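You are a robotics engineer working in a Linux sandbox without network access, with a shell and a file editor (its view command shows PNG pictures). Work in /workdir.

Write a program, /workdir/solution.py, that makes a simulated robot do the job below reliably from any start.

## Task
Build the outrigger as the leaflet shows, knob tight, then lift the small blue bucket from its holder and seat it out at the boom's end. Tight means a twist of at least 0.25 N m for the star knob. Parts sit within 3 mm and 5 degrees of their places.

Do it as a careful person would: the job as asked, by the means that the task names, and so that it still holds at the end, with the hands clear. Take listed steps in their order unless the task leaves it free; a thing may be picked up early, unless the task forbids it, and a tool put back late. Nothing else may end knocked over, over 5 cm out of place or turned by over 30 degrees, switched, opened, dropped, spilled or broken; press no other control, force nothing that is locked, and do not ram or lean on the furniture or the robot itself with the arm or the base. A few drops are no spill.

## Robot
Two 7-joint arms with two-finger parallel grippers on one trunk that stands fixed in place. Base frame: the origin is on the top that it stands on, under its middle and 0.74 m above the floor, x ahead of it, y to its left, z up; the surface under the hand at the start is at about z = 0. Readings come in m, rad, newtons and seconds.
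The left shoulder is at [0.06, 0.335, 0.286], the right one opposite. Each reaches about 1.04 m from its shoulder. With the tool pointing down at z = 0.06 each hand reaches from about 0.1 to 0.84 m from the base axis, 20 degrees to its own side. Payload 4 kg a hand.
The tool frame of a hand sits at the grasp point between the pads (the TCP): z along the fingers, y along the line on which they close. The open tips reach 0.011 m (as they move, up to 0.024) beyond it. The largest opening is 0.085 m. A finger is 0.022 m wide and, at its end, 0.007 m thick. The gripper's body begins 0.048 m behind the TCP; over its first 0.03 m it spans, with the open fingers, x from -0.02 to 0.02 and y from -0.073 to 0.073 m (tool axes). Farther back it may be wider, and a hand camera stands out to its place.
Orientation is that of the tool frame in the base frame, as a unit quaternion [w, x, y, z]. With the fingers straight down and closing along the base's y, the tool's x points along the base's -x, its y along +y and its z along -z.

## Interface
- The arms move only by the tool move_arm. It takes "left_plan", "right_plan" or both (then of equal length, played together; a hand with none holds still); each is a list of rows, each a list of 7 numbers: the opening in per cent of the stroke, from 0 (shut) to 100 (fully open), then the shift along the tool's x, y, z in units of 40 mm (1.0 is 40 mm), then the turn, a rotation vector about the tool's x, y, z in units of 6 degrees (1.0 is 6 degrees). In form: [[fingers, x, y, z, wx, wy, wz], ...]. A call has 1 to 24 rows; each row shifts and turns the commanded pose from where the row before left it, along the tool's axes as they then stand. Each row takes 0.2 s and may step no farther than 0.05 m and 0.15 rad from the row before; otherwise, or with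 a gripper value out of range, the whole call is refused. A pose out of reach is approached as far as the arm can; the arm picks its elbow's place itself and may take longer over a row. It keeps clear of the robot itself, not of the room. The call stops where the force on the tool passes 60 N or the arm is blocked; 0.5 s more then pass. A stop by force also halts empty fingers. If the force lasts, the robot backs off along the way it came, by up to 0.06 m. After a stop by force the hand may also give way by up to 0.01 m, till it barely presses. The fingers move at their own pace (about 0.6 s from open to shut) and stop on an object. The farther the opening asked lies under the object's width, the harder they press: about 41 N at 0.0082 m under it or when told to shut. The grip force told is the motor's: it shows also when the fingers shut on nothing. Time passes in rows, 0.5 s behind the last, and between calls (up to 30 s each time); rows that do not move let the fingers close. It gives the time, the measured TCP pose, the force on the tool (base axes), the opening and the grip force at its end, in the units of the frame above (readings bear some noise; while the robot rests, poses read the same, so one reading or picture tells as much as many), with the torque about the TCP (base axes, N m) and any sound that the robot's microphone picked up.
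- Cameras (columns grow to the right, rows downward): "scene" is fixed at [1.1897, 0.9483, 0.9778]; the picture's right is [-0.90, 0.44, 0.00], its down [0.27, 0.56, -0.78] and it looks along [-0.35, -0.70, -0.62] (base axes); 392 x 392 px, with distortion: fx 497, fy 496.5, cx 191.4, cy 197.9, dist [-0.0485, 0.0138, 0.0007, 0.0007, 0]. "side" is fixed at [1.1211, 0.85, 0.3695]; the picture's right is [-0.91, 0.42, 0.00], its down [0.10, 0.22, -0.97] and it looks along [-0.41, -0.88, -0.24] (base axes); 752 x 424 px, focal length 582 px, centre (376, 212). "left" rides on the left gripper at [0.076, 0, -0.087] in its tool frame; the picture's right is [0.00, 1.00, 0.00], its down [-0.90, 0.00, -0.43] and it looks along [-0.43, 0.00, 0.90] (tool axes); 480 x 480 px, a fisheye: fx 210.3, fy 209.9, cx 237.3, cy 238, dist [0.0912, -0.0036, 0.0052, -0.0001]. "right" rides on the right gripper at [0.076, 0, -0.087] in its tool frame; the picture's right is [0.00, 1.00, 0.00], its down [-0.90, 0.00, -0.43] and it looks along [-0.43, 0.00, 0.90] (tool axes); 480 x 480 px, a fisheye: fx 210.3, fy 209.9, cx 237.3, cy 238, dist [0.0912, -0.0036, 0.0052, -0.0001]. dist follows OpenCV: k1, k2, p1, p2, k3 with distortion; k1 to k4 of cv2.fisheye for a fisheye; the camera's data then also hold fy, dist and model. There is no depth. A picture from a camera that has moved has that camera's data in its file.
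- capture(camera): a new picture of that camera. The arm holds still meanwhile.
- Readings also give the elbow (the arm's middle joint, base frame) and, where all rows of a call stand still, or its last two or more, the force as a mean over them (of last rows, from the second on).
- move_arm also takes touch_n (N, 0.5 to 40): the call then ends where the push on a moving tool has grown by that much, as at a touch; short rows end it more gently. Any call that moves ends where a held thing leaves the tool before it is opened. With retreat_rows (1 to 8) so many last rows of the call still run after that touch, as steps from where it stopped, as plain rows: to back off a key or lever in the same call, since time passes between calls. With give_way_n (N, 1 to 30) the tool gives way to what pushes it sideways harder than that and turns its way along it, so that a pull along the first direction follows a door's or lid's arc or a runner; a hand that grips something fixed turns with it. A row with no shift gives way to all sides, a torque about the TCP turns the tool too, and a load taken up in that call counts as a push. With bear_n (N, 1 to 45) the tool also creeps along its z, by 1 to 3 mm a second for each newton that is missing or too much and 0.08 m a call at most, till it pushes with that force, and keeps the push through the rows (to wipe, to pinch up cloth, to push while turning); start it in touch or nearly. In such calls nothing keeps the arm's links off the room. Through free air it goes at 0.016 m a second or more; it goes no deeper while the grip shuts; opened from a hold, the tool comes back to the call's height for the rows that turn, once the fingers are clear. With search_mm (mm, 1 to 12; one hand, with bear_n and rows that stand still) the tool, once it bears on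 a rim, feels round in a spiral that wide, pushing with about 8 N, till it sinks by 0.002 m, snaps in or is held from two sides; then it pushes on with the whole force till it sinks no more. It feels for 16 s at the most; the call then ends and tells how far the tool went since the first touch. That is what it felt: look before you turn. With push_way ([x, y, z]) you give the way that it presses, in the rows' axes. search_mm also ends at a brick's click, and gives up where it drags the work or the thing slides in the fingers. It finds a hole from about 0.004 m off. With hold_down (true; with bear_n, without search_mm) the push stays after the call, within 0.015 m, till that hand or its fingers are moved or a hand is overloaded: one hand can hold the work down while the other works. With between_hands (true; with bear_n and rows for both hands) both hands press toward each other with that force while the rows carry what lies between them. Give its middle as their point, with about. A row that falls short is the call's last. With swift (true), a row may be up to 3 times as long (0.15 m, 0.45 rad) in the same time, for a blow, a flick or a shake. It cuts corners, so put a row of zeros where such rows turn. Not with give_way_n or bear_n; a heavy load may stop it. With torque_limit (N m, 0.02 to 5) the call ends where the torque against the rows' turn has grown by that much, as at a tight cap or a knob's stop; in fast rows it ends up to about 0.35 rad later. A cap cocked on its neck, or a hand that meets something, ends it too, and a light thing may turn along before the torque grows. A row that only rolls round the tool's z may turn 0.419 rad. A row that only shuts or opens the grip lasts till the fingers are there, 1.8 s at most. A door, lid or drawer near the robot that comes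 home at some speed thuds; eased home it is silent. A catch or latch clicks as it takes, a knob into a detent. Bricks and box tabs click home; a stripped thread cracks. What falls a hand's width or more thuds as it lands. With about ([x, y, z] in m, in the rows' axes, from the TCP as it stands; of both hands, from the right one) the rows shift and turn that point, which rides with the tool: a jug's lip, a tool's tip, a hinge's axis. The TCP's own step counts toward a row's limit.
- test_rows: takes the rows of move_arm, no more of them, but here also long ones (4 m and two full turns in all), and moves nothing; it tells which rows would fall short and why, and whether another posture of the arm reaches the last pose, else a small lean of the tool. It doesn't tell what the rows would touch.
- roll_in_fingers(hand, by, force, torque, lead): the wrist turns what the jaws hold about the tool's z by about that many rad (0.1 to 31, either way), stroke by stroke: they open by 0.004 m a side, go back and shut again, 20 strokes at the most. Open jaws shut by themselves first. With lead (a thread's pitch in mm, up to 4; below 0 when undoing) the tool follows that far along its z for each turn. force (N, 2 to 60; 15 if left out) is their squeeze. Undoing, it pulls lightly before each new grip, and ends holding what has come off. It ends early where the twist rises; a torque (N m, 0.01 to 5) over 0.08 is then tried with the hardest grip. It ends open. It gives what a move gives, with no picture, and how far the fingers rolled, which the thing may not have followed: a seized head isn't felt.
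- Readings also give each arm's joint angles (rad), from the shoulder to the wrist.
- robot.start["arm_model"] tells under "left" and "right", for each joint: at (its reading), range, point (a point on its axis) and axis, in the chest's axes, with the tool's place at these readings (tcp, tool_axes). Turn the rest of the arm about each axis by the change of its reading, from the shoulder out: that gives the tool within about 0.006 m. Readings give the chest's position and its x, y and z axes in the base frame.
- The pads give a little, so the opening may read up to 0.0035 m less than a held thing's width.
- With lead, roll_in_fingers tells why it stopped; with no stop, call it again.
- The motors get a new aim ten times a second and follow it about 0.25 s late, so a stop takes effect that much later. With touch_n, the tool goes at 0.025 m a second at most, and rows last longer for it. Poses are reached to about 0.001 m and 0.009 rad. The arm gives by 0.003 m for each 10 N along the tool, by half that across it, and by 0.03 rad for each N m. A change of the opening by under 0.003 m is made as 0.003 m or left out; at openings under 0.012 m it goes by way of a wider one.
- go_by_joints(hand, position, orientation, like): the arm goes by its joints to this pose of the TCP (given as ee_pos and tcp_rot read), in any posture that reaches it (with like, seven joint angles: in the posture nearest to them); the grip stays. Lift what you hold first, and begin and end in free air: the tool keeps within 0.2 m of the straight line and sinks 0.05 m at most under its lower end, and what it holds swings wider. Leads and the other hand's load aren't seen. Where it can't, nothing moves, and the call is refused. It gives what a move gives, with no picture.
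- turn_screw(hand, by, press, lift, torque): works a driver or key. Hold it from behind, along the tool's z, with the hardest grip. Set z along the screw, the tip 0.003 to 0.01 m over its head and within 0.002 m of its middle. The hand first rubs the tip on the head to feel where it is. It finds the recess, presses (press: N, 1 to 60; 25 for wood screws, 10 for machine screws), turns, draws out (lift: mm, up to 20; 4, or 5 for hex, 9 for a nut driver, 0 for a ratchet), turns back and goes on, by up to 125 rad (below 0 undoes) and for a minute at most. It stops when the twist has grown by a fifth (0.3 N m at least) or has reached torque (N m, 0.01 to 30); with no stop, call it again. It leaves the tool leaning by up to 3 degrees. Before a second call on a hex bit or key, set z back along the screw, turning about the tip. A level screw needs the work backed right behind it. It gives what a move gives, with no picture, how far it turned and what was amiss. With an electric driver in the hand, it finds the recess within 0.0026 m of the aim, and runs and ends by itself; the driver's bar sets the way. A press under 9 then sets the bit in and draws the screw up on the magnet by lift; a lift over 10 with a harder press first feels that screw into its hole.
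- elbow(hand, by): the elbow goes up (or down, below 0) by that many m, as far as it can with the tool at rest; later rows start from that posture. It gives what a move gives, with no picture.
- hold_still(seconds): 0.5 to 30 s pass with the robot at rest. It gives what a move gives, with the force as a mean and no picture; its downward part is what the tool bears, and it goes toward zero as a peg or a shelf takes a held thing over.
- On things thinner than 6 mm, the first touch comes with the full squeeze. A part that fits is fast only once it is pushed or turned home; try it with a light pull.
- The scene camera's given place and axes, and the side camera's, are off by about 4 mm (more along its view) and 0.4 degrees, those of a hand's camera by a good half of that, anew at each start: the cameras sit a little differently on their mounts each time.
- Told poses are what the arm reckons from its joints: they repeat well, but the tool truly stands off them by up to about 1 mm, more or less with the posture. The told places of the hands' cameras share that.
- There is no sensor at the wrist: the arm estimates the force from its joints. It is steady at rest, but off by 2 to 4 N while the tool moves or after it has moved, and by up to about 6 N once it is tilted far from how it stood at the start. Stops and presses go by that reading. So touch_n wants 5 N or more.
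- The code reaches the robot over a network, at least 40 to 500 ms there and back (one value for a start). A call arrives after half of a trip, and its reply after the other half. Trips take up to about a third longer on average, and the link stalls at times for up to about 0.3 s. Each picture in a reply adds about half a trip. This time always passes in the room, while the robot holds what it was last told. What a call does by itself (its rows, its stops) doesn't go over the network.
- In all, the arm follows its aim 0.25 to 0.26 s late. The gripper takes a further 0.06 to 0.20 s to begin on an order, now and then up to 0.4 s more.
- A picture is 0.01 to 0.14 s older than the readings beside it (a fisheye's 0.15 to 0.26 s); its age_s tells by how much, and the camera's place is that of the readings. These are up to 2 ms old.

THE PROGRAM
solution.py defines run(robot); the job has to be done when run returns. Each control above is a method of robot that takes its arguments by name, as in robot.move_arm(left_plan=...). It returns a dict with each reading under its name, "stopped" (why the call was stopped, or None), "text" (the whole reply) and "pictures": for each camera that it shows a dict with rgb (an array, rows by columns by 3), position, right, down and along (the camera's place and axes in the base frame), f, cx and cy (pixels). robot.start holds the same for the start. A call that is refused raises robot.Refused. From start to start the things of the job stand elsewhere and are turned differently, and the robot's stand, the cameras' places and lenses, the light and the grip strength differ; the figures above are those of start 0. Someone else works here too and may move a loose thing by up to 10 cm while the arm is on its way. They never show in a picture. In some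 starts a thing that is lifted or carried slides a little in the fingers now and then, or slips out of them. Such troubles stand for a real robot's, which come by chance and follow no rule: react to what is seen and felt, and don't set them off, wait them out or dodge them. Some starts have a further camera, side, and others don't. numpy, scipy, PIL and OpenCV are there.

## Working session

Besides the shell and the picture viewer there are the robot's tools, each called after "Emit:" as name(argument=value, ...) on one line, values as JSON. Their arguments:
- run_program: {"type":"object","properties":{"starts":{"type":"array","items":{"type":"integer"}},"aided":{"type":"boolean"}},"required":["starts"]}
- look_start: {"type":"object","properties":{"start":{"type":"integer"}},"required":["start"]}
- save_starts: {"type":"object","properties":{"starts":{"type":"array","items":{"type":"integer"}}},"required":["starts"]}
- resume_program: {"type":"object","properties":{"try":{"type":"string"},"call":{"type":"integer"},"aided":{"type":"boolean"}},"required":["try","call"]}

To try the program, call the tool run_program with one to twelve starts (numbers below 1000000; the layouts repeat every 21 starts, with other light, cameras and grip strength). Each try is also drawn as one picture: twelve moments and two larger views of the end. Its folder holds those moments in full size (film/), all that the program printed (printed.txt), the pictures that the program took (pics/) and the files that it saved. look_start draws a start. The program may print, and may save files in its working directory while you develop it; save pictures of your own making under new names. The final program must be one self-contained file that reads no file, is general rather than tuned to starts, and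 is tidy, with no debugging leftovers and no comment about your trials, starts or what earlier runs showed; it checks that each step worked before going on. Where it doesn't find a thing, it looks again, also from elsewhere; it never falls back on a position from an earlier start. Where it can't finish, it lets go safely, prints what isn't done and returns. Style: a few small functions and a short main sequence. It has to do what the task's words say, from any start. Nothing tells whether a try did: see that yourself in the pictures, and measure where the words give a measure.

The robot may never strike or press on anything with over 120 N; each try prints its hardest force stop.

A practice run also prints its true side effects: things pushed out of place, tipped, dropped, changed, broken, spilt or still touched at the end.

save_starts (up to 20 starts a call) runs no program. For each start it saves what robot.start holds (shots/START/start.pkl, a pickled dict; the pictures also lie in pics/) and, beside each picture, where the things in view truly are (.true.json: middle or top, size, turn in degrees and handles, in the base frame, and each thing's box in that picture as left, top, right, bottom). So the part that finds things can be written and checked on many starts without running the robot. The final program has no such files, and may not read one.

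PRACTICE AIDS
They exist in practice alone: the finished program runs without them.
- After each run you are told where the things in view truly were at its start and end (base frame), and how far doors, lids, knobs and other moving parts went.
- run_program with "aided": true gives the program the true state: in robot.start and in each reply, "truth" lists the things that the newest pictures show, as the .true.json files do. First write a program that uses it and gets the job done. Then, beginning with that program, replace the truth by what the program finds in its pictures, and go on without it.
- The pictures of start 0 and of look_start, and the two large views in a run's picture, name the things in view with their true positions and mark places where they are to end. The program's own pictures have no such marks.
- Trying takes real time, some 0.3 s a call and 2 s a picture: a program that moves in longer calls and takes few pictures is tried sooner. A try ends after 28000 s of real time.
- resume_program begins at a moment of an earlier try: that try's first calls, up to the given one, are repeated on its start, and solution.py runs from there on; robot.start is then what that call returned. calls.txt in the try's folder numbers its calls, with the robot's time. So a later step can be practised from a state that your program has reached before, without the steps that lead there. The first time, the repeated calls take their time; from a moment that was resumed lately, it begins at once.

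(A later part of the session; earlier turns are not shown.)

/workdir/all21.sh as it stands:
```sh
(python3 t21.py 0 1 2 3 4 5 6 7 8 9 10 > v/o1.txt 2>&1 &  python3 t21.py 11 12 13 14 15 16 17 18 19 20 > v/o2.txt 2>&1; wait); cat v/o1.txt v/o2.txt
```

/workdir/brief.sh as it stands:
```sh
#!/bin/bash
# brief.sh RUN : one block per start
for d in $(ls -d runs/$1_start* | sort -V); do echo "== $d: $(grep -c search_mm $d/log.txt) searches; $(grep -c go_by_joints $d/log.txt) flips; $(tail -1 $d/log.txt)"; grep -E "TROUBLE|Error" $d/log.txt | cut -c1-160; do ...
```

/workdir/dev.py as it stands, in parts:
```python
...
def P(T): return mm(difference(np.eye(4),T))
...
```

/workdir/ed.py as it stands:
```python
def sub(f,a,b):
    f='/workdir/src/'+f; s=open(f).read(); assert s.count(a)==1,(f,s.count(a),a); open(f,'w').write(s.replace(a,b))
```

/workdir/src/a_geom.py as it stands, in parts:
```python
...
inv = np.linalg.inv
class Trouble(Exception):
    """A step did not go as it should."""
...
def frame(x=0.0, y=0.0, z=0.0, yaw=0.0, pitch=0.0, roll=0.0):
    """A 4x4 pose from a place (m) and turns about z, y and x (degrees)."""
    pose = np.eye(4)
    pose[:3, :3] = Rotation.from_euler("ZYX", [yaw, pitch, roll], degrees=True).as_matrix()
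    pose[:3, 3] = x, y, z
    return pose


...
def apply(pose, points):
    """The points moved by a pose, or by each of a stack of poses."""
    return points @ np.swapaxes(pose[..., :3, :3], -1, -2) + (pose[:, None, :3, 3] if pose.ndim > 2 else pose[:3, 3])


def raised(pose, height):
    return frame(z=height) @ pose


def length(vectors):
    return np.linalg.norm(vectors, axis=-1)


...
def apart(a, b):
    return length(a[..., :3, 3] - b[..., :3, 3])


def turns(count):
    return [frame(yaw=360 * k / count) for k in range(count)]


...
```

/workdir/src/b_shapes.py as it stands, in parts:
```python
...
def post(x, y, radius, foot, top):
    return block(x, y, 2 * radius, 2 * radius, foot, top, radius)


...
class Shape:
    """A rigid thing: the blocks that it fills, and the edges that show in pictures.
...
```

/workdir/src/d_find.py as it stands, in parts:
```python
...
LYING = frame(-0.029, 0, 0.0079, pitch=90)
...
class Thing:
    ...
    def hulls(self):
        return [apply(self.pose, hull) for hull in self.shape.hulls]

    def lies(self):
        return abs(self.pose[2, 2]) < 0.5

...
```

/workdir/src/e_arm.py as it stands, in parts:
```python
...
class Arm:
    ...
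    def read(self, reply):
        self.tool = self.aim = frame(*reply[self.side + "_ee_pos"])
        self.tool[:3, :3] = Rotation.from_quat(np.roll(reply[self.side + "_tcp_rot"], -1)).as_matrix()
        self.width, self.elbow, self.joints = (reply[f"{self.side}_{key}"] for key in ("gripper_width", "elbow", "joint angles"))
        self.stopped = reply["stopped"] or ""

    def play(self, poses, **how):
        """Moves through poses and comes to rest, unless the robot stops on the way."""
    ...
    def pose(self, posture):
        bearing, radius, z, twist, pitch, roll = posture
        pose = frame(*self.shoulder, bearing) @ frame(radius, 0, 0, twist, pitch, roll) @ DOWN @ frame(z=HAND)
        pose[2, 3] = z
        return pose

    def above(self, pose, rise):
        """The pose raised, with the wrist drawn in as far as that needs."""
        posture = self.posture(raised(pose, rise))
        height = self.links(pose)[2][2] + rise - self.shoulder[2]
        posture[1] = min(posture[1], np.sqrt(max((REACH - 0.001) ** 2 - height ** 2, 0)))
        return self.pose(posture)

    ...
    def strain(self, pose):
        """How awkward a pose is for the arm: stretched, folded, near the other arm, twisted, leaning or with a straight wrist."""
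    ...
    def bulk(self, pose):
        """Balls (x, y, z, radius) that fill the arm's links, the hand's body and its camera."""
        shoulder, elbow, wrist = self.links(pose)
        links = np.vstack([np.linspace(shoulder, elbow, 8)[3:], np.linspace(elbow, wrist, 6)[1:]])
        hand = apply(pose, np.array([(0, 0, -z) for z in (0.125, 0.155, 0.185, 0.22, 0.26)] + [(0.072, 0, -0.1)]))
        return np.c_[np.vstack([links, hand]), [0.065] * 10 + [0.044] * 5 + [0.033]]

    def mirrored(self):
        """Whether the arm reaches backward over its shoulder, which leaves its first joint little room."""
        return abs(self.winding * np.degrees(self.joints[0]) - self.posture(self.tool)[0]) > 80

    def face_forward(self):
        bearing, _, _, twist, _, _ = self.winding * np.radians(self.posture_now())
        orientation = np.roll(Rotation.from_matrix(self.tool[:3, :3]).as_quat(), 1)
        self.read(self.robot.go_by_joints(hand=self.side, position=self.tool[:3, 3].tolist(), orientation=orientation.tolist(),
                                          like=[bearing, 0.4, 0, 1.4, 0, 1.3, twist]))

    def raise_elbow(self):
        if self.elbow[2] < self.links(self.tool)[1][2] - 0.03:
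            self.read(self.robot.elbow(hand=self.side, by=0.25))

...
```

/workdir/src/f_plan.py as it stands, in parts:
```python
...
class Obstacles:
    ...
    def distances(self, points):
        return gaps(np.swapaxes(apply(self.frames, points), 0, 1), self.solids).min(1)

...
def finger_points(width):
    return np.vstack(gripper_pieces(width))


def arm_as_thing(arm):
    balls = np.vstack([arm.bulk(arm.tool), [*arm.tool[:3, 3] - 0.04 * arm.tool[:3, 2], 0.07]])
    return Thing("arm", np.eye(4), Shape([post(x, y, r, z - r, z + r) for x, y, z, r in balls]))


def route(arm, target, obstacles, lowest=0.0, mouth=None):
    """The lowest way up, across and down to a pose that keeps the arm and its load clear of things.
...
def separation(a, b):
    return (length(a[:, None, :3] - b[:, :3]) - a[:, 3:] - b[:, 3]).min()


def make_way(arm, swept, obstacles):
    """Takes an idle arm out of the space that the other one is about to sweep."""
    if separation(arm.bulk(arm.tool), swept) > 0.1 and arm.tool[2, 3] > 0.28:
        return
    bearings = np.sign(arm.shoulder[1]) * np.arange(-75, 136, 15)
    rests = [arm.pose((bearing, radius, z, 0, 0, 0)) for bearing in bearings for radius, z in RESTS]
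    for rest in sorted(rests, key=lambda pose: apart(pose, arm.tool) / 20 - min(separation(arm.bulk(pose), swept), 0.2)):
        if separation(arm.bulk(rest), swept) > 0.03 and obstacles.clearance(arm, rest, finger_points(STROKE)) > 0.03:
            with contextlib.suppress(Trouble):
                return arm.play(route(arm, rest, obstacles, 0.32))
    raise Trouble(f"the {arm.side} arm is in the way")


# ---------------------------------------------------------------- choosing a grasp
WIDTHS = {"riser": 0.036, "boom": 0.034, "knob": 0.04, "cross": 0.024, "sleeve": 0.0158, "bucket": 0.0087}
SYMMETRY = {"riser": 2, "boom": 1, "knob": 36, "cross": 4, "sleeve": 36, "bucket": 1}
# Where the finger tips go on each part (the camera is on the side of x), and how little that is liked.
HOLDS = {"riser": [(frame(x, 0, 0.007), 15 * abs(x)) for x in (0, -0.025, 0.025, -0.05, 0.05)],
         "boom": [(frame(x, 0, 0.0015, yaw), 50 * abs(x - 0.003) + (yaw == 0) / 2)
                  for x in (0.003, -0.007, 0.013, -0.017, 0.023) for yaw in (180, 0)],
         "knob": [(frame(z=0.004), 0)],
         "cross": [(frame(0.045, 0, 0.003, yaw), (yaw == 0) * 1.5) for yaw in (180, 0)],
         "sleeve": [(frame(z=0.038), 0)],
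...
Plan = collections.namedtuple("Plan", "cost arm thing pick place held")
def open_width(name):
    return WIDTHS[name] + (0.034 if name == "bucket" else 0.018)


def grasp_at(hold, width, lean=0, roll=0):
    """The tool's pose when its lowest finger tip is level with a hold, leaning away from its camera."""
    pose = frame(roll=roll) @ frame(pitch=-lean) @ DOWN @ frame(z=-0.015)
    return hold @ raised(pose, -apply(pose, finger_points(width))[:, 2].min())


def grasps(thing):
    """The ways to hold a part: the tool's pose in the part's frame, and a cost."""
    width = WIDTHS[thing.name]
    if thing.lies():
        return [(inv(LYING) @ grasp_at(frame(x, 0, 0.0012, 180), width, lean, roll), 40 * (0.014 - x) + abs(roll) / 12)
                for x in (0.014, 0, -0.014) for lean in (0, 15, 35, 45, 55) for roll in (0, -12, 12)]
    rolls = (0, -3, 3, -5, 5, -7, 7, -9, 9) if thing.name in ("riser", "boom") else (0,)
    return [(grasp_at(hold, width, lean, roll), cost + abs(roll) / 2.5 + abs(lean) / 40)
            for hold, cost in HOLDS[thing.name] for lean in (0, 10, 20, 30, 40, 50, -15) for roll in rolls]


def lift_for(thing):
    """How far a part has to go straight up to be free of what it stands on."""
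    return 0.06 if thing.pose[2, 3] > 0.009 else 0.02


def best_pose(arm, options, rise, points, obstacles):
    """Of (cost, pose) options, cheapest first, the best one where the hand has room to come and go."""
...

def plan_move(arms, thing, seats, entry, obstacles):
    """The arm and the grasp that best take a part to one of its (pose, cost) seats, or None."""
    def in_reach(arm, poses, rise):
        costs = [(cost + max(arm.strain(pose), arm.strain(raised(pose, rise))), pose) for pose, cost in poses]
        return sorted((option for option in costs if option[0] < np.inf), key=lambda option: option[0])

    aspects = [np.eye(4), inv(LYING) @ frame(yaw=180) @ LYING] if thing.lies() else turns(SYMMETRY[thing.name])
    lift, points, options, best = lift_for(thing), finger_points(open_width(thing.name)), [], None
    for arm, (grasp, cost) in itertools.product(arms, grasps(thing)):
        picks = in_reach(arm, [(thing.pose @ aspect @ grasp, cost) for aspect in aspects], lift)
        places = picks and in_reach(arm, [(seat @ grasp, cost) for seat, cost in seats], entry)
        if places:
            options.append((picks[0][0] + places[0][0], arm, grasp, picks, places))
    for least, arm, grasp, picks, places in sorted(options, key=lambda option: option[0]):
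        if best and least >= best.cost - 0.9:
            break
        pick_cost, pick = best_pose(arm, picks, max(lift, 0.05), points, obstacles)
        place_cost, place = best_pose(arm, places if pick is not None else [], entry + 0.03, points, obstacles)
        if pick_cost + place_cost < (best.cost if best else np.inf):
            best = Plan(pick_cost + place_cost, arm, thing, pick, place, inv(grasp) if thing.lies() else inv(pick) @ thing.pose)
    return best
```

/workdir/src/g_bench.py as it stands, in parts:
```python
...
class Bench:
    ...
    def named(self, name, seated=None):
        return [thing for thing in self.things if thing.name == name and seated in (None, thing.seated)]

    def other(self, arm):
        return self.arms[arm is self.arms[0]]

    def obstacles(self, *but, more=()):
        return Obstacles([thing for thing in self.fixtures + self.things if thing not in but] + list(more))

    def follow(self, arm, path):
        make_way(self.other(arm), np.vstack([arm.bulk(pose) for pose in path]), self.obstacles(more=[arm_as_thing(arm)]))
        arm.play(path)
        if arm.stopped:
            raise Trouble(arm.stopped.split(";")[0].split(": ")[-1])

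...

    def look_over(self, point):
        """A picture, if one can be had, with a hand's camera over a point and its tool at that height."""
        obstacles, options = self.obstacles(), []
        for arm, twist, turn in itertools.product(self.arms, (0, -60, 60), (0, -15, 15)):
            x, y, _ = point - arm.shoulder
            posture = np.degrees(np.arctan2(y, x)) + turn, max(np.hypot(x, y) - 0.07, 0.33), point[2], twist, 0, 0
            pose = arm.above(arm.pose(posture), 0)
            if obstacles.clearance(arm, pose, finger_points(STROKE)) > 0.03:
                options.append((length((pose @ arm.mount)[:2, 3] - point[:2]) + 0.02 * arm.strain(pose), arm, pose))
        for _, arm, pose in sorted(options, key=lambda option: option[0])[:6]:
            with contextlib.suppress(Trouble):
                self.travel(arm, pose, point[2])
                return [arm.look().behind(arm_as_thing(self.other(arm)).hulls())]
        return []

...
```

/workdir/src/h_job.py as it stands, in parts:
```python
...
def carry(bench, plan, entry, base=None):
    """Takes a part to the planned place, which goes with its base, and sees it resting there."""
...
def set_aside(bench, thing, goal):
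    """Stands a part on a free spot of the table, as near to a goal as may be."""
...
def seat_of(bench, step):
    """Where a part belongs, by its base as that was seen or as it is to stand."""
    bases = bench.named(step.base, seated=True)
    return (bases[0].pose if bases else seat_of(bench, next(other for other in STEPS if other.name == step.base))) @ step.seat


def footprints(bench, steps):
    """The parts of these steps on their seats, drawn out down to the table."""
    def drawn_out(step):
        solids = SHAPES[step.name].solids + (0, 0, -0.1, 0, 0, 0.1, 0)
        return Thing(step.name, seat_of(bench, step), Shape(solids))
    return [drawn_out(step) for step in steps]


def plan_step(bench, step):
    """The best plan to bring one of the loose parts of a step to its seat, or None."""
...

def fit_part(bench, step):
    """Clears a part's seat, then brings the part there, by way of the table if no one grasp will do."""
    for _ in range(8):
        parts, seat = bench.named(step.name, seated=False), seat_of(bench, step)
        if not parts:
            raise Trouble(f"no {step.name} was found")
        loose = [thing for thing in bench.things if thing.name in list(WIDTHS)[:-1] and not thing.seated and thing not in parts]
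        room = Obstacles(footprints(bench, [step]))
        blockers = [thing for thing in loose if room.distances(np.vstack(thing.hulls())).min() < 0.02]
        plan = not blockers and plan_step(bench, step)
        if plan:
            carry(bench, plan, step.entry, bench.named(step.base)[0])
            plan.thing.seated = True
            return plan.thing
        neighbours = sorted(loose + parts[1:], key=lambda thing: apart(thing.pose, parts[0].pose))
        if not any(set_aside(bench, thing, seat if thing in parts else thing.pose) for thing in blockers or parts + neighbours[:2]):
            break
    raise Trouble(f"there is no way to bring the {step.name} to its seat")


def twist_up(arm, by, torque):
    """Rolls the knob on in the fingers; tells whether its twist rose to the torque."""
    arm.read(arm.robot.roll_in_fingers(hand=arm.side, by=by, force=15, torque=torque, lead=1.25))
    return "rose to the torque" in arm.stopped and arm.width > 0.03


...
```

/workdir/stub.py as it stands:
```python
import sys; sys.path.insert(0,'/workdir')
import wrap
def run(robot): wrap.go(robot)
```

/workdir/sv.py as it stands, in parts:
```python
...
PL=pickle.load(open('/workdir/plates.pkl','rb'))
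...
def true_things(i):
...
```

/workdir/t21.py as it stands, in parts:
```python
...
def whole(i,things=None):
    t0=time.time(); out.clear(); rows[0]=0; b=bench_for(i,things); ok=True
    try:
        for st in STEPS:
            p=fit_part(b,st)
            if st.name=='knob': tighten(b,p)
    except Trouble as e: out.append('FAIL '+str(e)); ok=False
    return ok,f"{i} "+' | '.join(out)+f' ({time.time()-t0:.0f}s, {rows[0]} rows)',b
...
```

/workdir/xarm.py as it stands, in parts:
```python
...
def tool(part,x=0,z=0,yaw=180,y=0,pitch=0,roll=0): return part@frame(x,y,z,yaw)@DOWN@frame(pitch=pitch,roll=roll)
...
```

```bash
cd /workdir && python3 - <<'EOF'
from ed import sub
s=open('src/f_plan.py').read()
a=s.index('def grasps(thing)'); b=s.index('def lift_for')
s=s[:a]+'''def grasps(thing, fine):
    """The ways to hold a part, in coarse or fine steps: the tool's pose in the part's frame, and a cost."""
    width, leans = WIDTHS[thing.name], range(-25, 66, 5) if fine else (0, 10, 20, 30, 40, 50, -15)
    if thing.lies():
        return [(inv(LYING) @ grasp_at(frame(x, 0, 0.0012, 180), width, lean, roll), 40 * (0.014 - x) + abs(roll) / 12)
                for x in (0.014, 0, -0.014) for lean in (leans if fine else (0, 15, 35, 45, 55)) for roll in (0, -12, 12)]
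    most = ROLLS.get(thing.name, (0, 0))[fine]
    return [(grasp_at(hold, width, lean, roll), cost + abs(roll) / 2.5 + abs(lean) / 40)
            for hold, cost in HOLDS[thing.name] for lean in leans for roll in {0, *range(-most, most + 1, 2)}]


'''+s[b:]
a=s.index('def plan_move')
s=s[:a]+'''def plan_move(arms, thing, seats, entry, obstacles, fine=False):
    """The arm and the grasp that best take a part to one of its (pose, cost) seats, or None."""
    def in_reach(arm, poses, rise):
        costs = [(cost + max(arm.strain(pose), arm.strain(raised(pose, rise))), pose) for pose, cost in poses]
        return sorted((option for option in costs if option[0] < np.inf), key=lambda option: option[0])

    aspects = [np.eye(4), inv(LYING) @ frame(yaw=180) @ LYING] if thing.lies() else turns(SYMMETRY[thing.name])
    lift, points, best, least = lift_for(thing), finger_points(open_width(thing.name)), None, np.inf
    options = [(in_reach(arm, [(thing.pose @ aspect @ grasp, cost) for aspect in aspects], lift), arm, grasp)
               for grasp, cost in grasps(thing, fine) for arm in arms]
    for picks, arm, grasp in sorted((option for option in options if option[0]), key=lambda option: option[0][0][0]):
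        if picks[0][0] > least - 0.9:
            break
        pick_cost, pick = best_pose(arm, picks, max(lift, 0.05), points, obstacles)
        places = in_reach(arm, [(seat @ grasp, pick_cost + cost) for seat, cost in seats if pick_cost < least], entry)
        cost, place = best_pose(arm, [option for option in places if option[0] < least], entry + 0.03, points, obstacles)
        if cost < least:
            best, least = Plan(cost, arm, thing, pick, place, inv(grasp) if thing.lies() else inv(pick) @ thing.pose), cost
    return best if best or fine else plan_move(arms, thing, seats, entry, obstacles, True)
'''
s=s.replace('''"knob": 36, "cross": 4, "sleeve": 36, "bucket": 1}
''','''"knob": 72, "cross": 4, "sleeve": 36, "bucket": 1}
# How far the line of closing may slope on a flat part (degrees): as a rule, and at need.
ROLLS = {"riser": (9, 13), "boom": (9, 13), "cross": (0, 8), "knob": (0, 4)}
''')
open('src/f_plan.py','w').write(s)
sub('h_job.py','''        neighbours = sorted(loose + parts[1:], key=lambda thing: apart(thing.pose, parts[0].pose))
        if not any(set_aside(bench, thing, seat if thing in parts else thing.pose) for thing in blockers or parts + neighbours[:2]):''',
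'''        neighbours = [thing for thing in loose if Obstacles([thing]).distances(np.vstack(parts[0].hulls())).min() < 0.08]
        if not any(set_aside(bench, thing, seat if thing in parts else thing.pose) for thing in blockers or parts + neighbours):''')
EOF
bash all21.sh
```

```text
0 rise:r c1.2 | boom:r c1.8 t15 | knob:r c0.3 t10 | cros:l c0.0 | slee:l c0.0 | slee:l c1.0 | slee:l c1.1 t20 | slee:r c1.4 t30 | buck:r c0.6 (6s, 1324 rows)
1 slee>TABLE:r c0.1 | rise:r c0.1 | boom:l c0.2 | knob:r c0.7 t20 | cros:r c0.0 | slee:l c0.0 | slee:l c0.0 | slee:l c0.0 | slee:r c1.8 t30 | buck:r c0.3 (8s, 1793 rows)
2 rise:l c0.0 | slee>TABLE:l c0.0 | boom:l c0.2 | knob:l c4.4 t50 | cros:r c0.0 | slee:r c0.0 | slee:l c0.0 | slee:l c0.0 | slee:l c0.7 t15 | buck:r c0.3 (8s, 1642 rows)
3 rise:r c0.1 | boom:r c6.3 t12 r7 | knob:r c0.6 t10 | slee>TABLE:l c0.0 | cros:l c0.0 | slee:l c0.0 | slee:l c0.0 | slee:l c0.3 t10 | slee:r c0.3 t10 | buck:r c0.6 (6s, 1469 rows)
4 rise:r c0.1 | boom:r c1.0 t15 | knob:r c0.0 | cros:r c0.0 | slee:r c0.0 | slee:l c0.0 | slee:l c0.0 | slee:l c0.0 | buck:r c0.2 (7s, 1602 rows)
5 rise:l c0.1 | boom:r c0.7 | knob:r c0.5 t15 | cros:l c0.0 | slee:r c0.0 | slee:r c0.0 | slee:r c0.0 | slee:l c1.5 t30 | buck:l c1.8 t31 | FAIL the right arm is in the way (6s, 1339 rows)
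6 rise:r c0.4 t10 | boom:r c5.5 r9 | knob:r c0.7 t20 | slee>TABLE:l c0.0 | cros:l c0.0 | slee:l c0.0 | slee:r c0.0 | slee:l c0.3 t10 | slee:l c5.2 t37 r12 | buck:r c0.6 (7s, 1573 rows)
7 rise:r c0.1 | slee>TABLE:l c0.0 | boom:r c4.5 t16 r5 | knob:r c2.0 | slee>TABLE:r c0.0 | cros:l c0.0 | slee:l c0.0 | slee:r c0.0 | slee:r c0.4 t10 | slee:r c0.2 | buck:r c0.6 (8s, 1599 rows)
8 slee>TABLE:r c0.2 | rise:r c0.1 | boom:r c0.4 | knob:r c0.0 | cros:r c0.0 | slee:r c0.0 | slee:r c0.0 | slee:r c0.4 t10 | slee:r c0.8 t20 | buck:r c0.4 (6s, 1445 rows)
9 slee>TABLE:r c0.0 | rise:l c0.0 | slee>TABLE:r c0.0 | boom:l c0.2 | knob:r c0.3 t10 | cros:r c0.0 | slee:l c0.0 | slee:l c0.0 | slee:r c0.0 | slee:l c0.0 | buck:r c0.2 (9s, 1908 rows)
10 rise:l c1.1 | boom:r c1.7 | knob:l c1.2 t20 | slee>TABLE:r c0.7 | cros:r c0.2 | slee:r c0.0 | slee:r c0.0 | slee:r c0.1 | slee:l c0.3 t10 | buck:r c2.8 (7s, 1635 rows)
11 rise:l c0.0 | slee>TABLE:l c0.0 | boom:l c0.2 | knob:r c1.3 t20 | cros:r c0.0 | slee:r c0.0 | slee:l c0.0 | slee:r c0.0 | slee:r c0.3 t10 | buck:r c0.2 (8s, 1705 rows)
12 rise:l c0.0 | cros>TABLE:r c0.0 | boom:r c0.5 | knob:r c0.3 t10 | cros:r c0.0 | slee:r c0.0 | slee:l c0.0 | slee:r c0.0 | slee:r c1.1 t20 | buck:r c0.2 (8s, 1725 rows)
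13 rise:r c1.2 t10 | boom:r c6.5 t17 r9 | knob:r c0.0 | slee>TABLE:r c0.0 | cros:l c0.0 | slee:r c0.0 | slee:r c0.3 t10 | slee:l c0.0 | slee:r c0.6 t10 | buck:r c0.1 (6s, 1504 rows)
14 rise:l c0.0 | boom:l c1.5 t10 | knob:r c0.7 t20 | cros:r c0.0 | slee:l c0.0 | slee:l c0.0 | slee:r c0.3 | slee:r c0.3 t10 | buck:r c0.2 (7s, 1531 rows)
15 rise:r c1.0 | boom:r c0.8 | knob:l c0.0 | cros:r c0.9 t20 | slee:r c0.0 | slee:r c0.0 | slee:r c0.0 | slee:r c0.0 | buck:l c0.3 (7s, 1384 rows)
16 slee>TABLE:r c0.0 | rise:l c0.0 | cros>TABLE:r c0.0 | slee>TABLE:r c0.0 | boom:l c0.2 | knob:l c0.7 t20 | cros:r c0.0 | slee:r c0.0 | slee:l c0.0 | slee:l c0.0 | slee:l c0.0 | buck:r c0.3 (10s, 2045 rows)
17 rise:r c0.1 | cros>TABLE:l c0.0 | boom:r c4.5 t17 r7 | knob:r c0.3 t10 | cros:l c0.0 | slee:r c0.3 t10 | slee:l c0.3 t10 | slee:l c0.0 | slee:l c1.3 t30 | buck:r c0.6 (6s, 1503 rows)
18 slee>TABLE:r c0.1 | rise:r c0.2 | slee>TABLE:r c0.5 | boom:r c6.9 t17 r9 | knob:r c0.3 t10 | cros:l c0.0 | slee:r c0.0 | slee:l c0.3 t10 | slee:r c0.4 | slee:r c0.7 t20 | buck:r c0.6 (7s, 1599 rows)
19 rise:l c0.0 | boom:l c0.2 | knob:r c0.3 t10 | cros:r c0.0 | slee:r c0.3 t10 | slee:l c0.5 t15 | slee:r c1.0 | slee:r c2.0 t30 | buck:r c0.3 (9s, 1563 rows)
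20 rise:r c0.1 | boom:r c7.5 t13 r9 | knob:r c0.3 t10 | slee>TABLE:l c0.0 | cros:l c0.0 | slee:l c0.3 t10 | slee:l c0.3 t10 | slee:l c0.0 | slee:r c0.7 | buck:r c0.6 (7s, 1417 rows)
```

```bash
cd /workdir && python3 - <<'EOF'
from ed import sub
sub('f_plan.py','least - 0.9','least - 0.4')
sub('f_plan.py','''    """Takes an idle arm out of the space that the other one is about to sweep."""
    if separation(arm.bulk(arm.tool), swept) > 0.1 and arm.tool[2, 3] > 0.28:
        return
''','''    """Takes an idle arm out of the space that the other one is about to sweep; tells whether it could."""
    if separation(arm.bulk(arm.tool), swept) > 0.1 and arm.tool[2, 3] > 0.28:
        return True
''')
sub('f_plan.py','''                return arm.play(route(arm, rest, obstacles, 0.32))
    raise Trouble(f"the {arm.side} arm is in the way")
''','''                arm.play(route(arm, rest, obstacles, 0.32))
                return not arm.stopped
    return False
''')
s=open('src/g_bench.py').read()
a=s.index('    def follow'); b=s.index('    def look_over')
s=s[:a]+'''    def cross_to(self, arm, target, lowest=0.0):
        """Takes an arm to a pose, clear of the things; the other arm makes way or is gone round."""
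        idle, mouth = self.other(arm), next((thing.pose[:2, 3] for thing in self.named("bucket") if thing is not arm.load), None)
        path = route(arm, target, self.obstacles(arm.load), lowest, mouth)
        if not make_way(idle, np.vstack([arm.bulk(pose) for pose in path]), self.obstacles(more=[arm_as_thing(arm)])):
            path = route(arm, target, self.obstacles(arm.load, more=[arm_as_thing(idle)]), lowest, mouth)
        arm.play(path)
        if arm.stopped:
            raise Trouble(arm.stopped.split(";")[0].split(": ")[-1])

    def travel(self, arm, target, lowest=0.0):
        """Takes an arm to a pose in the posture that the plans count on: facing forward, the elbow high."""
        if arm.mirrored() and not arm.load:
            with contextlib.suppress(Trouble, self.robot.Refused):
                self.cross_to(arm, arm.above(arm.aim, 0.42 - arm.aim[2, 3]))
                arm.face_forward()
        self.cross_to(arm, target, lowest)
        arm.raise_elbow()

'''+s[b:]
open('src/g_bench.py','w').write(s)
EOF
cat > t36.py <<'EOF'
# planner stress: noisy layouts, optionally with one loose thing moved
from t21 import *
def layout(i,rng,move):
    T=true_things(i); moved=''
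    for t in T:
        if t.name!='holder': t.pose=frame(*rng.normal(0,.001,2))@t.pose@(frame(yaw=rng.normal(0,1.5) if t.name not in('sleeve','knob') else rng.uniform(0,360)))
    fixed=[Thing('plate',PL[i%21]),Thing('trunk',np.eye(4),Shape([post(.06,y,.09,0,.35) for y in(-.335,0,.335)]))]
    while move:
        c=[t for t in T if t.name in('riser','boom','knob','cross','sleeve')]; t=c[rng.integers(len(c))]; a=rng.uniform(0,6.28); d=rng.uniform(.03,.1)
        p=frame(d*np.cos(a),d*np.sin(a))@t.pose; p[:3,:3]=frame(yaw=rng.uniform(-20,20))[:3,:3]@p[:3,:3]; p[2,3]=.0079 if t.lies() else 0
        loc=apply(inv(PL[i%21]),apply(p,t.shape.skin)); flat=apply(p,t.shape.skin)*(1,1,0)+(0,0,.005)
        if loc[:,1].min()>-.27 and Obstacles([o for o in T+fixed if o is not t]).distances(flat).min()>.01 and min(length(p[:2,3]-(.06,y)) for y in(-.335,.335))<.85:
            t.pose=p; moved=f'[{t.name} to {P(inv(PL[i%21])@p)[:2].round()}] '; break
    return T,moved
if __name__=='__main__':
  for seed in range(int(sys.argv[1]),int(sys.argv[2])):
    rng=np.random.default_rng(seed); i=seed%21; i+=21*(i<19 and seed//21%2); T,moved=layout(i,rng,int(sys.argv[3]))
    ok,s,b=whole(i,T); print('ok  ' if ok else 'BAD ',seed,moved+s,flush=True)
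EOF
(timeout 570 python3 t36.py 0 42 0 > v/o1.txt 2>&1 & timeout 570 python3 t36.py 42 84 1 > v/o2.txt 2>&1; wait); wc -l v/o[12].txt; grep -hE "BAD|OVER|slow|UNREACH|views|Error" v/o1.txt v/o2.txt
```

```text
   42 v/o1.txt
   42 v/o2.txt
   84 total
BAD  27 27 rise:r c0.4 t10 | boom:r c5.4 t17 r7 | FAIL there is no way to bring the knob to its seat (2s, 405 rows)
ok   28 28 rise:r c0.1 | slee>TABLE:r c0.0 | boom:r c4.3 t17 r7 | knob:r c2.1 | slee>TABLE:r c0.0 | cros:l c0.0 | slee:r c0.0 | slee:r c0.0 | slee:l c0.3 t10 | slee:r c1.8 | slow2 | buck:r c0.4 (11s, 1615 rows)
ok   36 36 rise:l c0.2 | boom:r c0.9 | knob:l c0.0 | cros:r c0.9 t20 | slee:r c0.0 | slee:r c0.0 | slee:r c0.0 | slee:r c0.0 | buck:l c0.3 | slow2 (9s, 1416 rows)
ok   52 [sleeve to [190. -14.]] 10 rise:l c1.1 | slee>TABLE:r c0.0 | boom:r c1.2 t15 | knob:l c1.2 t20 | slow2 | slee>TABLE:r c0.6 | cros:r c0.1 | slee:r c0.0 | slee:r c0.0 | slee:r c0.0 | slee:l c0.3 t10 | buck:r c2.8 (9s, 1754 rows)
ok   73 [sleeve to [155. -58.]] 31 rise:l c1.1 | boom:r c1.2 t15 | knob:l c1.1 t20 | slee>TABLE:r c0.7 | cros:r c0.2 | slee:r c0.0 | slee:r c0.0 | slee:r c0.0 | slee:r c0.6 | buck:r c2.8 t17 | slow9 (19s, 1573 rows)
```

```bash
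cd /workdir && python3 - <<'EOF'
from ed import sub
s=open('src/h_job.py').read()
a=s.index('def fit_part'); b=s.index('def twist_up')
s=s[:a]+'''def near(things, others, gap):
    """Those of the things that come within a gap of the others."""
    return [thing for thing in things if Obstacles(others).distances(np.vstack(thing.hulls())).min() < gap]


def fit_part(bench, step):
    """Clears a part's seat, then brings the part there, by way of the table if no one grasp will do."""
    for _ in range(8):
        parts, seat = bench.named(step.name, seated=False), seat_of(bench, step)
        if not parts:
            raise Trouble(f"no {step.name} was found")
        loose = [thing for name in WIDTHS if name not in (step.name, "bucket") for thing in bench.named(name, seated=False)]
        if any(set_aside(bench, thing, thing.pose) for thing in near(loose, footprints(bench, [step]), 0.02)):
            continue
        plan = plan_step(bench, step)
        if plan:
            carry(bench, plan, step.entry, bench.named(step.base)[0])
            plan.thing.seated = True
            return plan.thing
        if not any(set_aside(bench, thing, seat if thing in parts else thing.pose) for thing in parts + near(loose, parts, 0.08)):
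            break
    raise Trouble(f"there is no way to bring the {step.name} to its seat")


'''+s[b:]
open('src/h_job.py','w').write(s)
s=open('t36.py').read()
s=s.replace("if t.name not in('sleeve','knob') else rng.uniform(0,360)))","if t.name not in('sleeve','knob') else rng.uniform(0,360)*(not t.lies())))")
open('t36.py','w').write(s)
EOF
(timeout 570 python3 t36.py 100 160 1 > v/o1.txt 2>&1 & timeout 570 python3 t36.py 160 220 1 > v/o2.txt 2>&1; wait); wc -l v/o[12].txt; grep -hE "BAD|OVER|UNREACH|views|Error" v/o1.txt v/o2.txt
```

```text
   60 v/o1.txt
   60 v/o2.txt
  120 total
```

```bash
cd /workdir && cp stub.py solution.py && python3 -c "import wrap"
```

```text
(no output)
```

Emit:
run_program(starts=[9,10,11,12,13,14], aided=true)

```text
start 9: the program ran to its end; ended at 683 s after 213 calls; force stops 0; side effects: none; picture: runs/028_start9/film.png
truly, at the start (base frame, m): riser block middle [0.571, 0.011, 0.016], turned 148.0 degrees; boom middle [0.64, 0.081, 0.013], turned 140.0 degrees; carrier cross middle [0.239, 0.12, 0.024], turned -34.0 degrees; small bucket middle [0.694, -0.275, 0.082], turned 132.0 degrees; guide sleeve middle [0.464, -0.014, 0.041], turned -16.0 degrees; guide sleeve middle [0.389, 0.094, 0.029], turned 121.0 degrees; guide sleeve middle [0.397, 0.356, 0.029], turned -157.0 degrees; guide sleeve middle [0.495, 0.212, 0.029], turned 142.0 degrees; star knob middle [0.767, -0.133, 0.009], turned 107.0 degrees; outrigger leaflet middle [0.326, -0.27, 0.133], turned 136.0 degrees; peg strip middle [0.368, 0.311, 0.013], turned 135.0 degrees; small bucket handle middle [0.735, -0.239, 0.109], turned to -25.0 degrees (shut -25.0, open 205.0); small bucket holder middle [0.694, -0.275, 0.03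], turned 132.0 degrees
truly, at the end (base frame, m): riser block middle [0.513, -0.082, 0.028], turned 135.0 degrees; boom middle [0.463, -0.031, 0.056], turned 135.0 degrees; carrier cross middle [0.368, 0.064, 0.08], turned -45.0 degrees; small bucket middle [0.368, 0.065, 0.138], turned 135.0 degrees; guide sleeve middle [0.42, 0.116, 0.099], turned 39.0 degrees; guide sleeve middle [0.315, 0.012, 0.099], turned 75.0 degrees; guide sleeve middle [0.42, 0.012, 0.099], turned 157.0 degrees; guide sleeve middle [0.316, 0.117, 0.099], turned 116.0 degrees; star knob middle [0.544, -0.113, 0.065], turned 70.0 degrees; small bucket handle middle [0.407, 0.104, 0.165], turned to -25.0 degrees (shut -25.0, open 205.0); outrigger leaflet middle [0.326, -0.27, 0.133], turned 136.0 degrees; peg strip middle [0.368, 0.311, 0.013], turned 135.0 degrees
truly, parts that move: small bucket handle turns from -25 (shut) to 205 (open) degrees: -25 at the start, -25 to -25 on the way, -25 at the end
The outrigger is built, the knob is tight and the bucket is seated.

start 10: the program ran to its end; ended at 1091 s after 301 calls; force stops 0; side effects: none; picture: runs/028_start10/film.png
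truly, at the start (base frame, m): riser block middle [0.242, -0.289, 0.016], turned 0.0 degrees; boom middle [0.389, -0.401, 0.013], turned -3.0 degrees; carrier cross middle [0.718, -0.185, 0.024], turned 88.0 degrees; small bucket middle [0.005, -0.163, 0.082], turned -7.0 degrees; guide sleeve middle [0.379, -0.283, 0.029], turned 172.0 degrees; guide sleeve middle [0.54, -0.191, 0.029], turned -33.0 degrees; guide sleeve middle [0.535, -0.147, 0.029], turned -40.0 degrees; guide sleeve middle [0.527, -0.274, 0.029], turned 131.0 degrees; star knob middle [0.17, -0.392, 0.009], turned 106.0 degrees; outrigger leaflet middle [0.29, 0.065, 0.133], turned -2.0 degrees; peg strip middle [0.66, -0.38, 0.013], turned 0.0 degrees
truly, at the end (base frame, m): riser block middle [0.281, -0.205, 0.028], turned 0.0 degrees; boom middle [0.349, -0.205, 0.056], turned 0.0 degrees; carrier cross middle [0.484, -0.205, 0.08], turned -180.0 degrees; small bucket middle [0.005, -0.163, 0.082], turned -7.0 degrees; guide sleeve middle [0.559, -0.205, 0.099], turned -176.0 degrees; guide sleeve middle [0.484, -0.131, 0.099], turned -55.0 degrees; guide sleeve middle [0.485, -0.28, 0.099], turned -21.0 degrees; guide sleeve middle [0.41, -0.205, 0.099], turned 151.0 degrees; star knob middle [0.235, -0.205, 0.065], turned -111.0 degrees; outrigger leaflet middle [0.29, 0.065, 0.133], turned -2.0 degrees; peg strip middle [0.66, -0.38, 0.013], turned 0.0 degrees
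truly, parts that move: small bucket handle turns from -25 (shut) to 205 (open) degrees: -25 at the start, -25 to -25 on the way, -25 at the end
Looking again: the knob is not where it was.
Looking again: the sleeve did not go onto its seat.
Looking again: there is no clear way for the right arm.
Looking again: there is no clear way for the right arm.
Looking again: there is no clear way for the right arm.
Looking again: there is no clear way for the right arm.
Looking again: there is no clear way for the right arm.
Stopped: there is no clear way for the right arm. Not done: bucket.

start 11: the program ran to its end; ended at 619 s after 193 calls; force stops 0; side effects: none; picture: runs/028_start11/film.png
truly, at the start (base frame, m): riser block middle [0.597, -0.015, 0.016], turned 142.0 degrees; boom middle [0.65, 0.03, 0.013], turned 133.0 degrees; carrier cross middle [0.153, 0.177, 0.024], turned -72.0 degrees; small bucket middle [0.694, -0.273, 0.082], turned 153.0 degrees; guide sleeve middle [0.372, 0.047, 0.029], turned -164.0 degrees; guide sleeve middle [0.256, 0.345, 0.029], turned -46.0 degrees; guide sleeve middle [0.48, 0.078, 0.029], turned 2.0 degrees; guide sleeve middle [0.49, 0.155, 0.029], turned 102.0 degrees; star knob middle [0.808, -0.141, 0.009], turned -111.0 degrees; outrigger leaflet middle [0.315, -0.277, 0.133], turned 140.0 degrees; small bucket handle middle [0.719, -0.225, 0.109], turned to -25.0 degrees (shut -25.0, open 205.0); small bucket holder middle [0.694, -0.273, 0.03], turned 153.0 degrees; peg strip middle [0.368, 0.311, 0.013], turned 135.0 degrees
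truly, at the end (base frame, m): riser block middle [0.512, -0.081, 0.028], turned 135.0 degrees; boom middle [0.464, -0.032, 0.056], turned 135.0 degrees; carrier cross middle [0.369, 0.064, 0.08], turned -135.0 degrees; small bucket middle [0.369, 0.064, 0.138], turned 135.0 degrees; guide sleeve middle [0.316, 0.116, 0.099], turned -149.0 degrees; guide sleeve middle [0.317, 0.012, 0.099], turned -92.0 degrees; guide sleeve middle [0.421, 0.116, 0.099], turned -1.0 degrees; guide sleeve middle [0.421, 0.012, 0.099], turned 98.0 degrees; star knob middle [0.544, -0.113, 0.065], turned -141.0 degrees; small bucket handle middle [0.408, 0.102, 0.165], turned to -25.0 degrees (shut -25.0, open 205.0); outrigger leaflet middle [0.315, -0.277, 0.133], turned 140.0 degrees; peg strip middle [0.368, 0.311, 0.013], turned 135.0 degrees
truly, parts that move: small bucket handle turns from -25 (shut) to 205 (open) degrees: -25 at the start, -25 to -25 on the way, -25 at the end
The outrigger is built, the knob is tight and the bucket is seated.

start 12: the program ran to its end; ended at 688 s after 220 calls; force stops 0; side effects: none; picture: runs/028_start12/film.png
truly, at the start (base frame, m): riser block middle [0.443, -0.152, 0.016], turned -56.0 degrees; boom middle [0.606, 0.012, 0.013], turned -50.0 degrees; carrier cross middle [0.298, 0.124, 0.024], turned -42.0 degrees; small bucket middle [0.682, -0.31, 0.082], turned 129.0 degrees; guide sleeve middle [0.279, 0.439, 0.029], turned -73.0 degrees; guide sleeve middle [0.321, 0.263, 0.029], turned 152.0 degrees; guide sleeve middle [0.447, 0.198, 0.029], turned -178.0 degrees; guide sleeve middle [0.149, 0.091, 0.029], turned -140.0 degrees; star knob middle [0.748, -0.141, 0.009], turned 99.0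 degrees; peg strip middle [0.368, 0.311, 0.013], turned 135.0 degrees; outrigger leaflet middle [0.257, -0.208, 0.133], turned 137.0 degrees; small bucket handle middle [0.725, -0.276, 0.109], turned to -25.0 degrees (shut -25.0, open 205.0); small bucket holder middle [0.682, -0.31, 0.03], turned 129.0 degrees
truly, at the end (base frame, m): riser block middle [0.513, -0.082, 0.028], turned -45.0 degrees; boom middle [0.463, -0.031, 0.056], turned 135.0 degrees; carrier cross middle [0.368, 0.065, 0.08], turned -45.0 degrees; small bucket middle [0.367, 0.066, 0.138], turned 137.0 degrees; guide sleeve middle [0.42, 0.013, 0.099], turned -118.0 degrees; guide sleeve middle [0.316, 0.117, 0.099], turned 146.0 degrees; guide sleeve middle [0.315, 0.012, 0.099], turned 168.0 degrees; guide sleeve middle [0.42, 0.117, 0.099], turned -162.0 degrees; star knob middle [0.544, -0.113, 0.065], turned 82.0 degrees; small bucket handle middle [0.404, 0.105, 0.165], turned to -25.0 degrees (shut -25.0, open 205.0); outrigger leaflet middle [0.257, -0.208, 0.133], turned 137.0 degrees; peg strip middle [0.368, 0.311, 0.013], turned 135.0 degrees
truly, parts that move: small bucket handle turns from -25 (shut) to 205 (open) degrees: -25 at the start, -25 to -25 on the way, -25 at the end; light switch rocker turns from -7 (shut) to 7 (open) degrees: 7 at the start, 7 to 7 on the way, 7 at the end
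Looking again: there is no way to bring the sleeve to its seat.
The outrigger is built, the knob is tight and the bucket is seated.

start 13: the program ran to its end; ended at 618 s after 178 calls; force stops 0; side effects: none; picture: runs/028_start13/film.png
truly, at the start (base frame, m): riser block middle [0.634, -0.075, 0.016], turned -40.0 degrees; boom middle [0.826, -0.167, 0.013], turned 86.0 degrees; carrier cross middle [0.613, 0.303, 0.024], turned -107.0 degrees; small bucket middle [0.717, -0.488, 0.082], turned 54.0 degrees; guide sleeve middle [0.744, -0.149, 0.029], turned 148.0 degrees; guide sleeve middle [0.743, -0.034, 0.029], turned -169.0 degrees; guide sleeve middle [0.51, 0.126, 0.029], turned 110.0 degrees; guide sleeve middle [0.611, 0.048, 0.029], turned 154.0 degrees; star knob middle [0.734, -0.285, 0.009], turned -52.0 degrees; outrigger leaflet middle [0.385, -0.213, 0.133], turned 103.0 degrees; calculator middle [0.31, 0.35, 0.01], turned 104.0 degrees
truly, at the end (base frame, m): riser block middle [0.605, -0.22, 0.028], turned -90.0 degrees; boom middle [0.604, -0.151, 0.056], turned 91.0 degrees; carrier cross middle [0.603, -0.016, 0.08], turned -89.0 degrees; small bucket middle [0.603, -0.014, 0.138], turned -78.0 degrees; guide sleeve middle [0.604, -0.09, 0.099], turned 159.0 degrees; guide sleeve middle [0.677, -0.014, 0.099], turned -156.0 degrees; guide sleeve middle [0.601, 0.058, 0.099], turned 101.0 degrees; guide sleeve middle [0.529, -0.018, 0.099], turned -153.0 degrees; star knob middle [0.605, -0.265, 0.065], turned -81.0 degrees; small bucket handle middle [0.55, -0.025, 0.165], turned to -25.0 degrees (shut -25.0, open 205.0); peg strip middle [0.78, 0.16, 0.013], turned 90.0 degrees; outrigger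 leaflet middle [0.385, -0.213, 0.133], turned 103.0 degrees; calculator middle [0.31, 0.35, 0.01], turned 104.0 degrees
truly, parts that move: small bucket handle turns from -25 (shut) to 205 (open) degrees: -25 at the start, -25 to -25 on the way, -25 at the end; light switch rocker turns from -7 (shut) to 7 (open) degrees: 7 at the start, 7 to 7 on the way, 7 at the end
The outrigger is built, the knob is tight and the bucket is seated.

start 14: the program ran to its end; ended at 657 s after 206 calls; force stops 0; side effects: none; picture: runs/028_start14/film.png
truly, at the start (base frame, m): riser block middle [0.609, -0.023, 0.016], turned -53.0 degrees; boom middle [0.615, 0.084, 0.013], turned 136.0 degrees; carrier cross middle [0.175, 0.097, 0.024], turned -43.0 degrees; small bucket middle [0.692, -0.26, 0.082], turned 137.0 degrees; guide sleeve middle [0.652, 0.111, 0.029], turned -97.0 degrees; guide sleeve middle [0.463, 0.203, 0.029], turned -108.0 degrees; guide sleeve middle [0.261, 0.336, 0.029], turned 93.0 degrees; guide sleeve middle [0.378, -0.012, 0.029], turned -75.0 degrees; star knob middle [0.796, -0.104, 0.009], turned 179.0 degrees; outrigger leaflet middle [0.345, -0.263, 0.133], turned 123.0 degrees; peg strip middle [0.368, 0.311, 0.013], turned 135.0 degrees; small bucket handle middle [0.729, -0.221, 0.109], turned to -25.0 degrees (shut -25.0, open 205.0); small bucket holder middle [0.692, -0.26, 0.03], turned 137.0 degrees
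truly, at the end (base frame, m): riser block middle [0.513, -0.081, 0.028], turned -45.0 degrees; boom middle [0.463, -0.032, 0.057], turned 135.0 degrees; carrier cross middle [0.368, 0.064, 0.08], turned -45.0 degrees; small bucket middle [0.368, 0.064, 0.138], turned 134.0 degrees; guide sleeve middle [0.42, 0.117, 0.099], turned -111.0 degrees; guide sleeve middle [0.315, 0.117, 0.099], turned -133.0 degrees; guide sleeve middle [0.42, 0.012, 0.099], turned 37.0 degrees; guide sleeve middle [0.315, 0.012, 0.099], turned -163.0 degrees; star knob middle [0.544, -0.113, 0.065], turned 164.0 degrees; small bucket handle middle [0.407, 0.102, 0.165], turned to -25.0 degrees (shut -25.0, open 205.0); outrigger leaflet middle [0.345, -0.263, 0.133], turned 123.0 degrees; peg strip middle [0.368, 0.311, 0.013], turned 135.0 degrees
truly, parts that move: small bucket handle turns from -25 (shut) to 205 (open) degrees: -25 at the start, -25 to -25 on the way, -25 at the end; light switch rocker turns from -7 (shut) to 7 (open) degrees: 7 at the start, 7 to 7 on the way, 7 at the end
Looking again: the held thing left the tool.
The outrigger is built, the knob is tight and the bucket is seated.
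```

```bash
cd /workdir && ./brief.sh 028
```

```text
== runs/028_start9: 1 searches; 0 flips; END calls 213 t 683 wall 488
== runs/028_start10: 3 searches; 0 flips; END calls 301 t 1091 wall 919
fit_part TROUBLE the knob is not where it was
set_aside TROUBLE the sleeve did not go onto its seat
fit_part TROUBLE the sleeve did not go onto its seat
fit_part TROUBLE there is no clear way for the right arm
fit_part TROUBLE there is no clear way for the right arm
fit_part TROUBLE there is no clear way for the right arm
fit_part TROUBLE there is no clear way for the right arm
fit_part TROUBLE there is no clear way for the right arm
fit_part TROUBLE there is no clear way for the right arm
== runs/028_start11: 0 searches; 0 flips; END calls 193 t 619 wall 446
== runs/028_start12: 1 searches; 0 flips; END calls 220 t 688 wall 481
fit_part TROUBLE there is no way to bring the sleeve to its seat
== runs/028_start13: 2 searches; 0 flips; END calls 178 t 617 wall 445
== runs/028_start14: 1 searches; 0 flips; END calls 206 t 656 wall 459
fit_part TROUBLE the held thing left the tool
```

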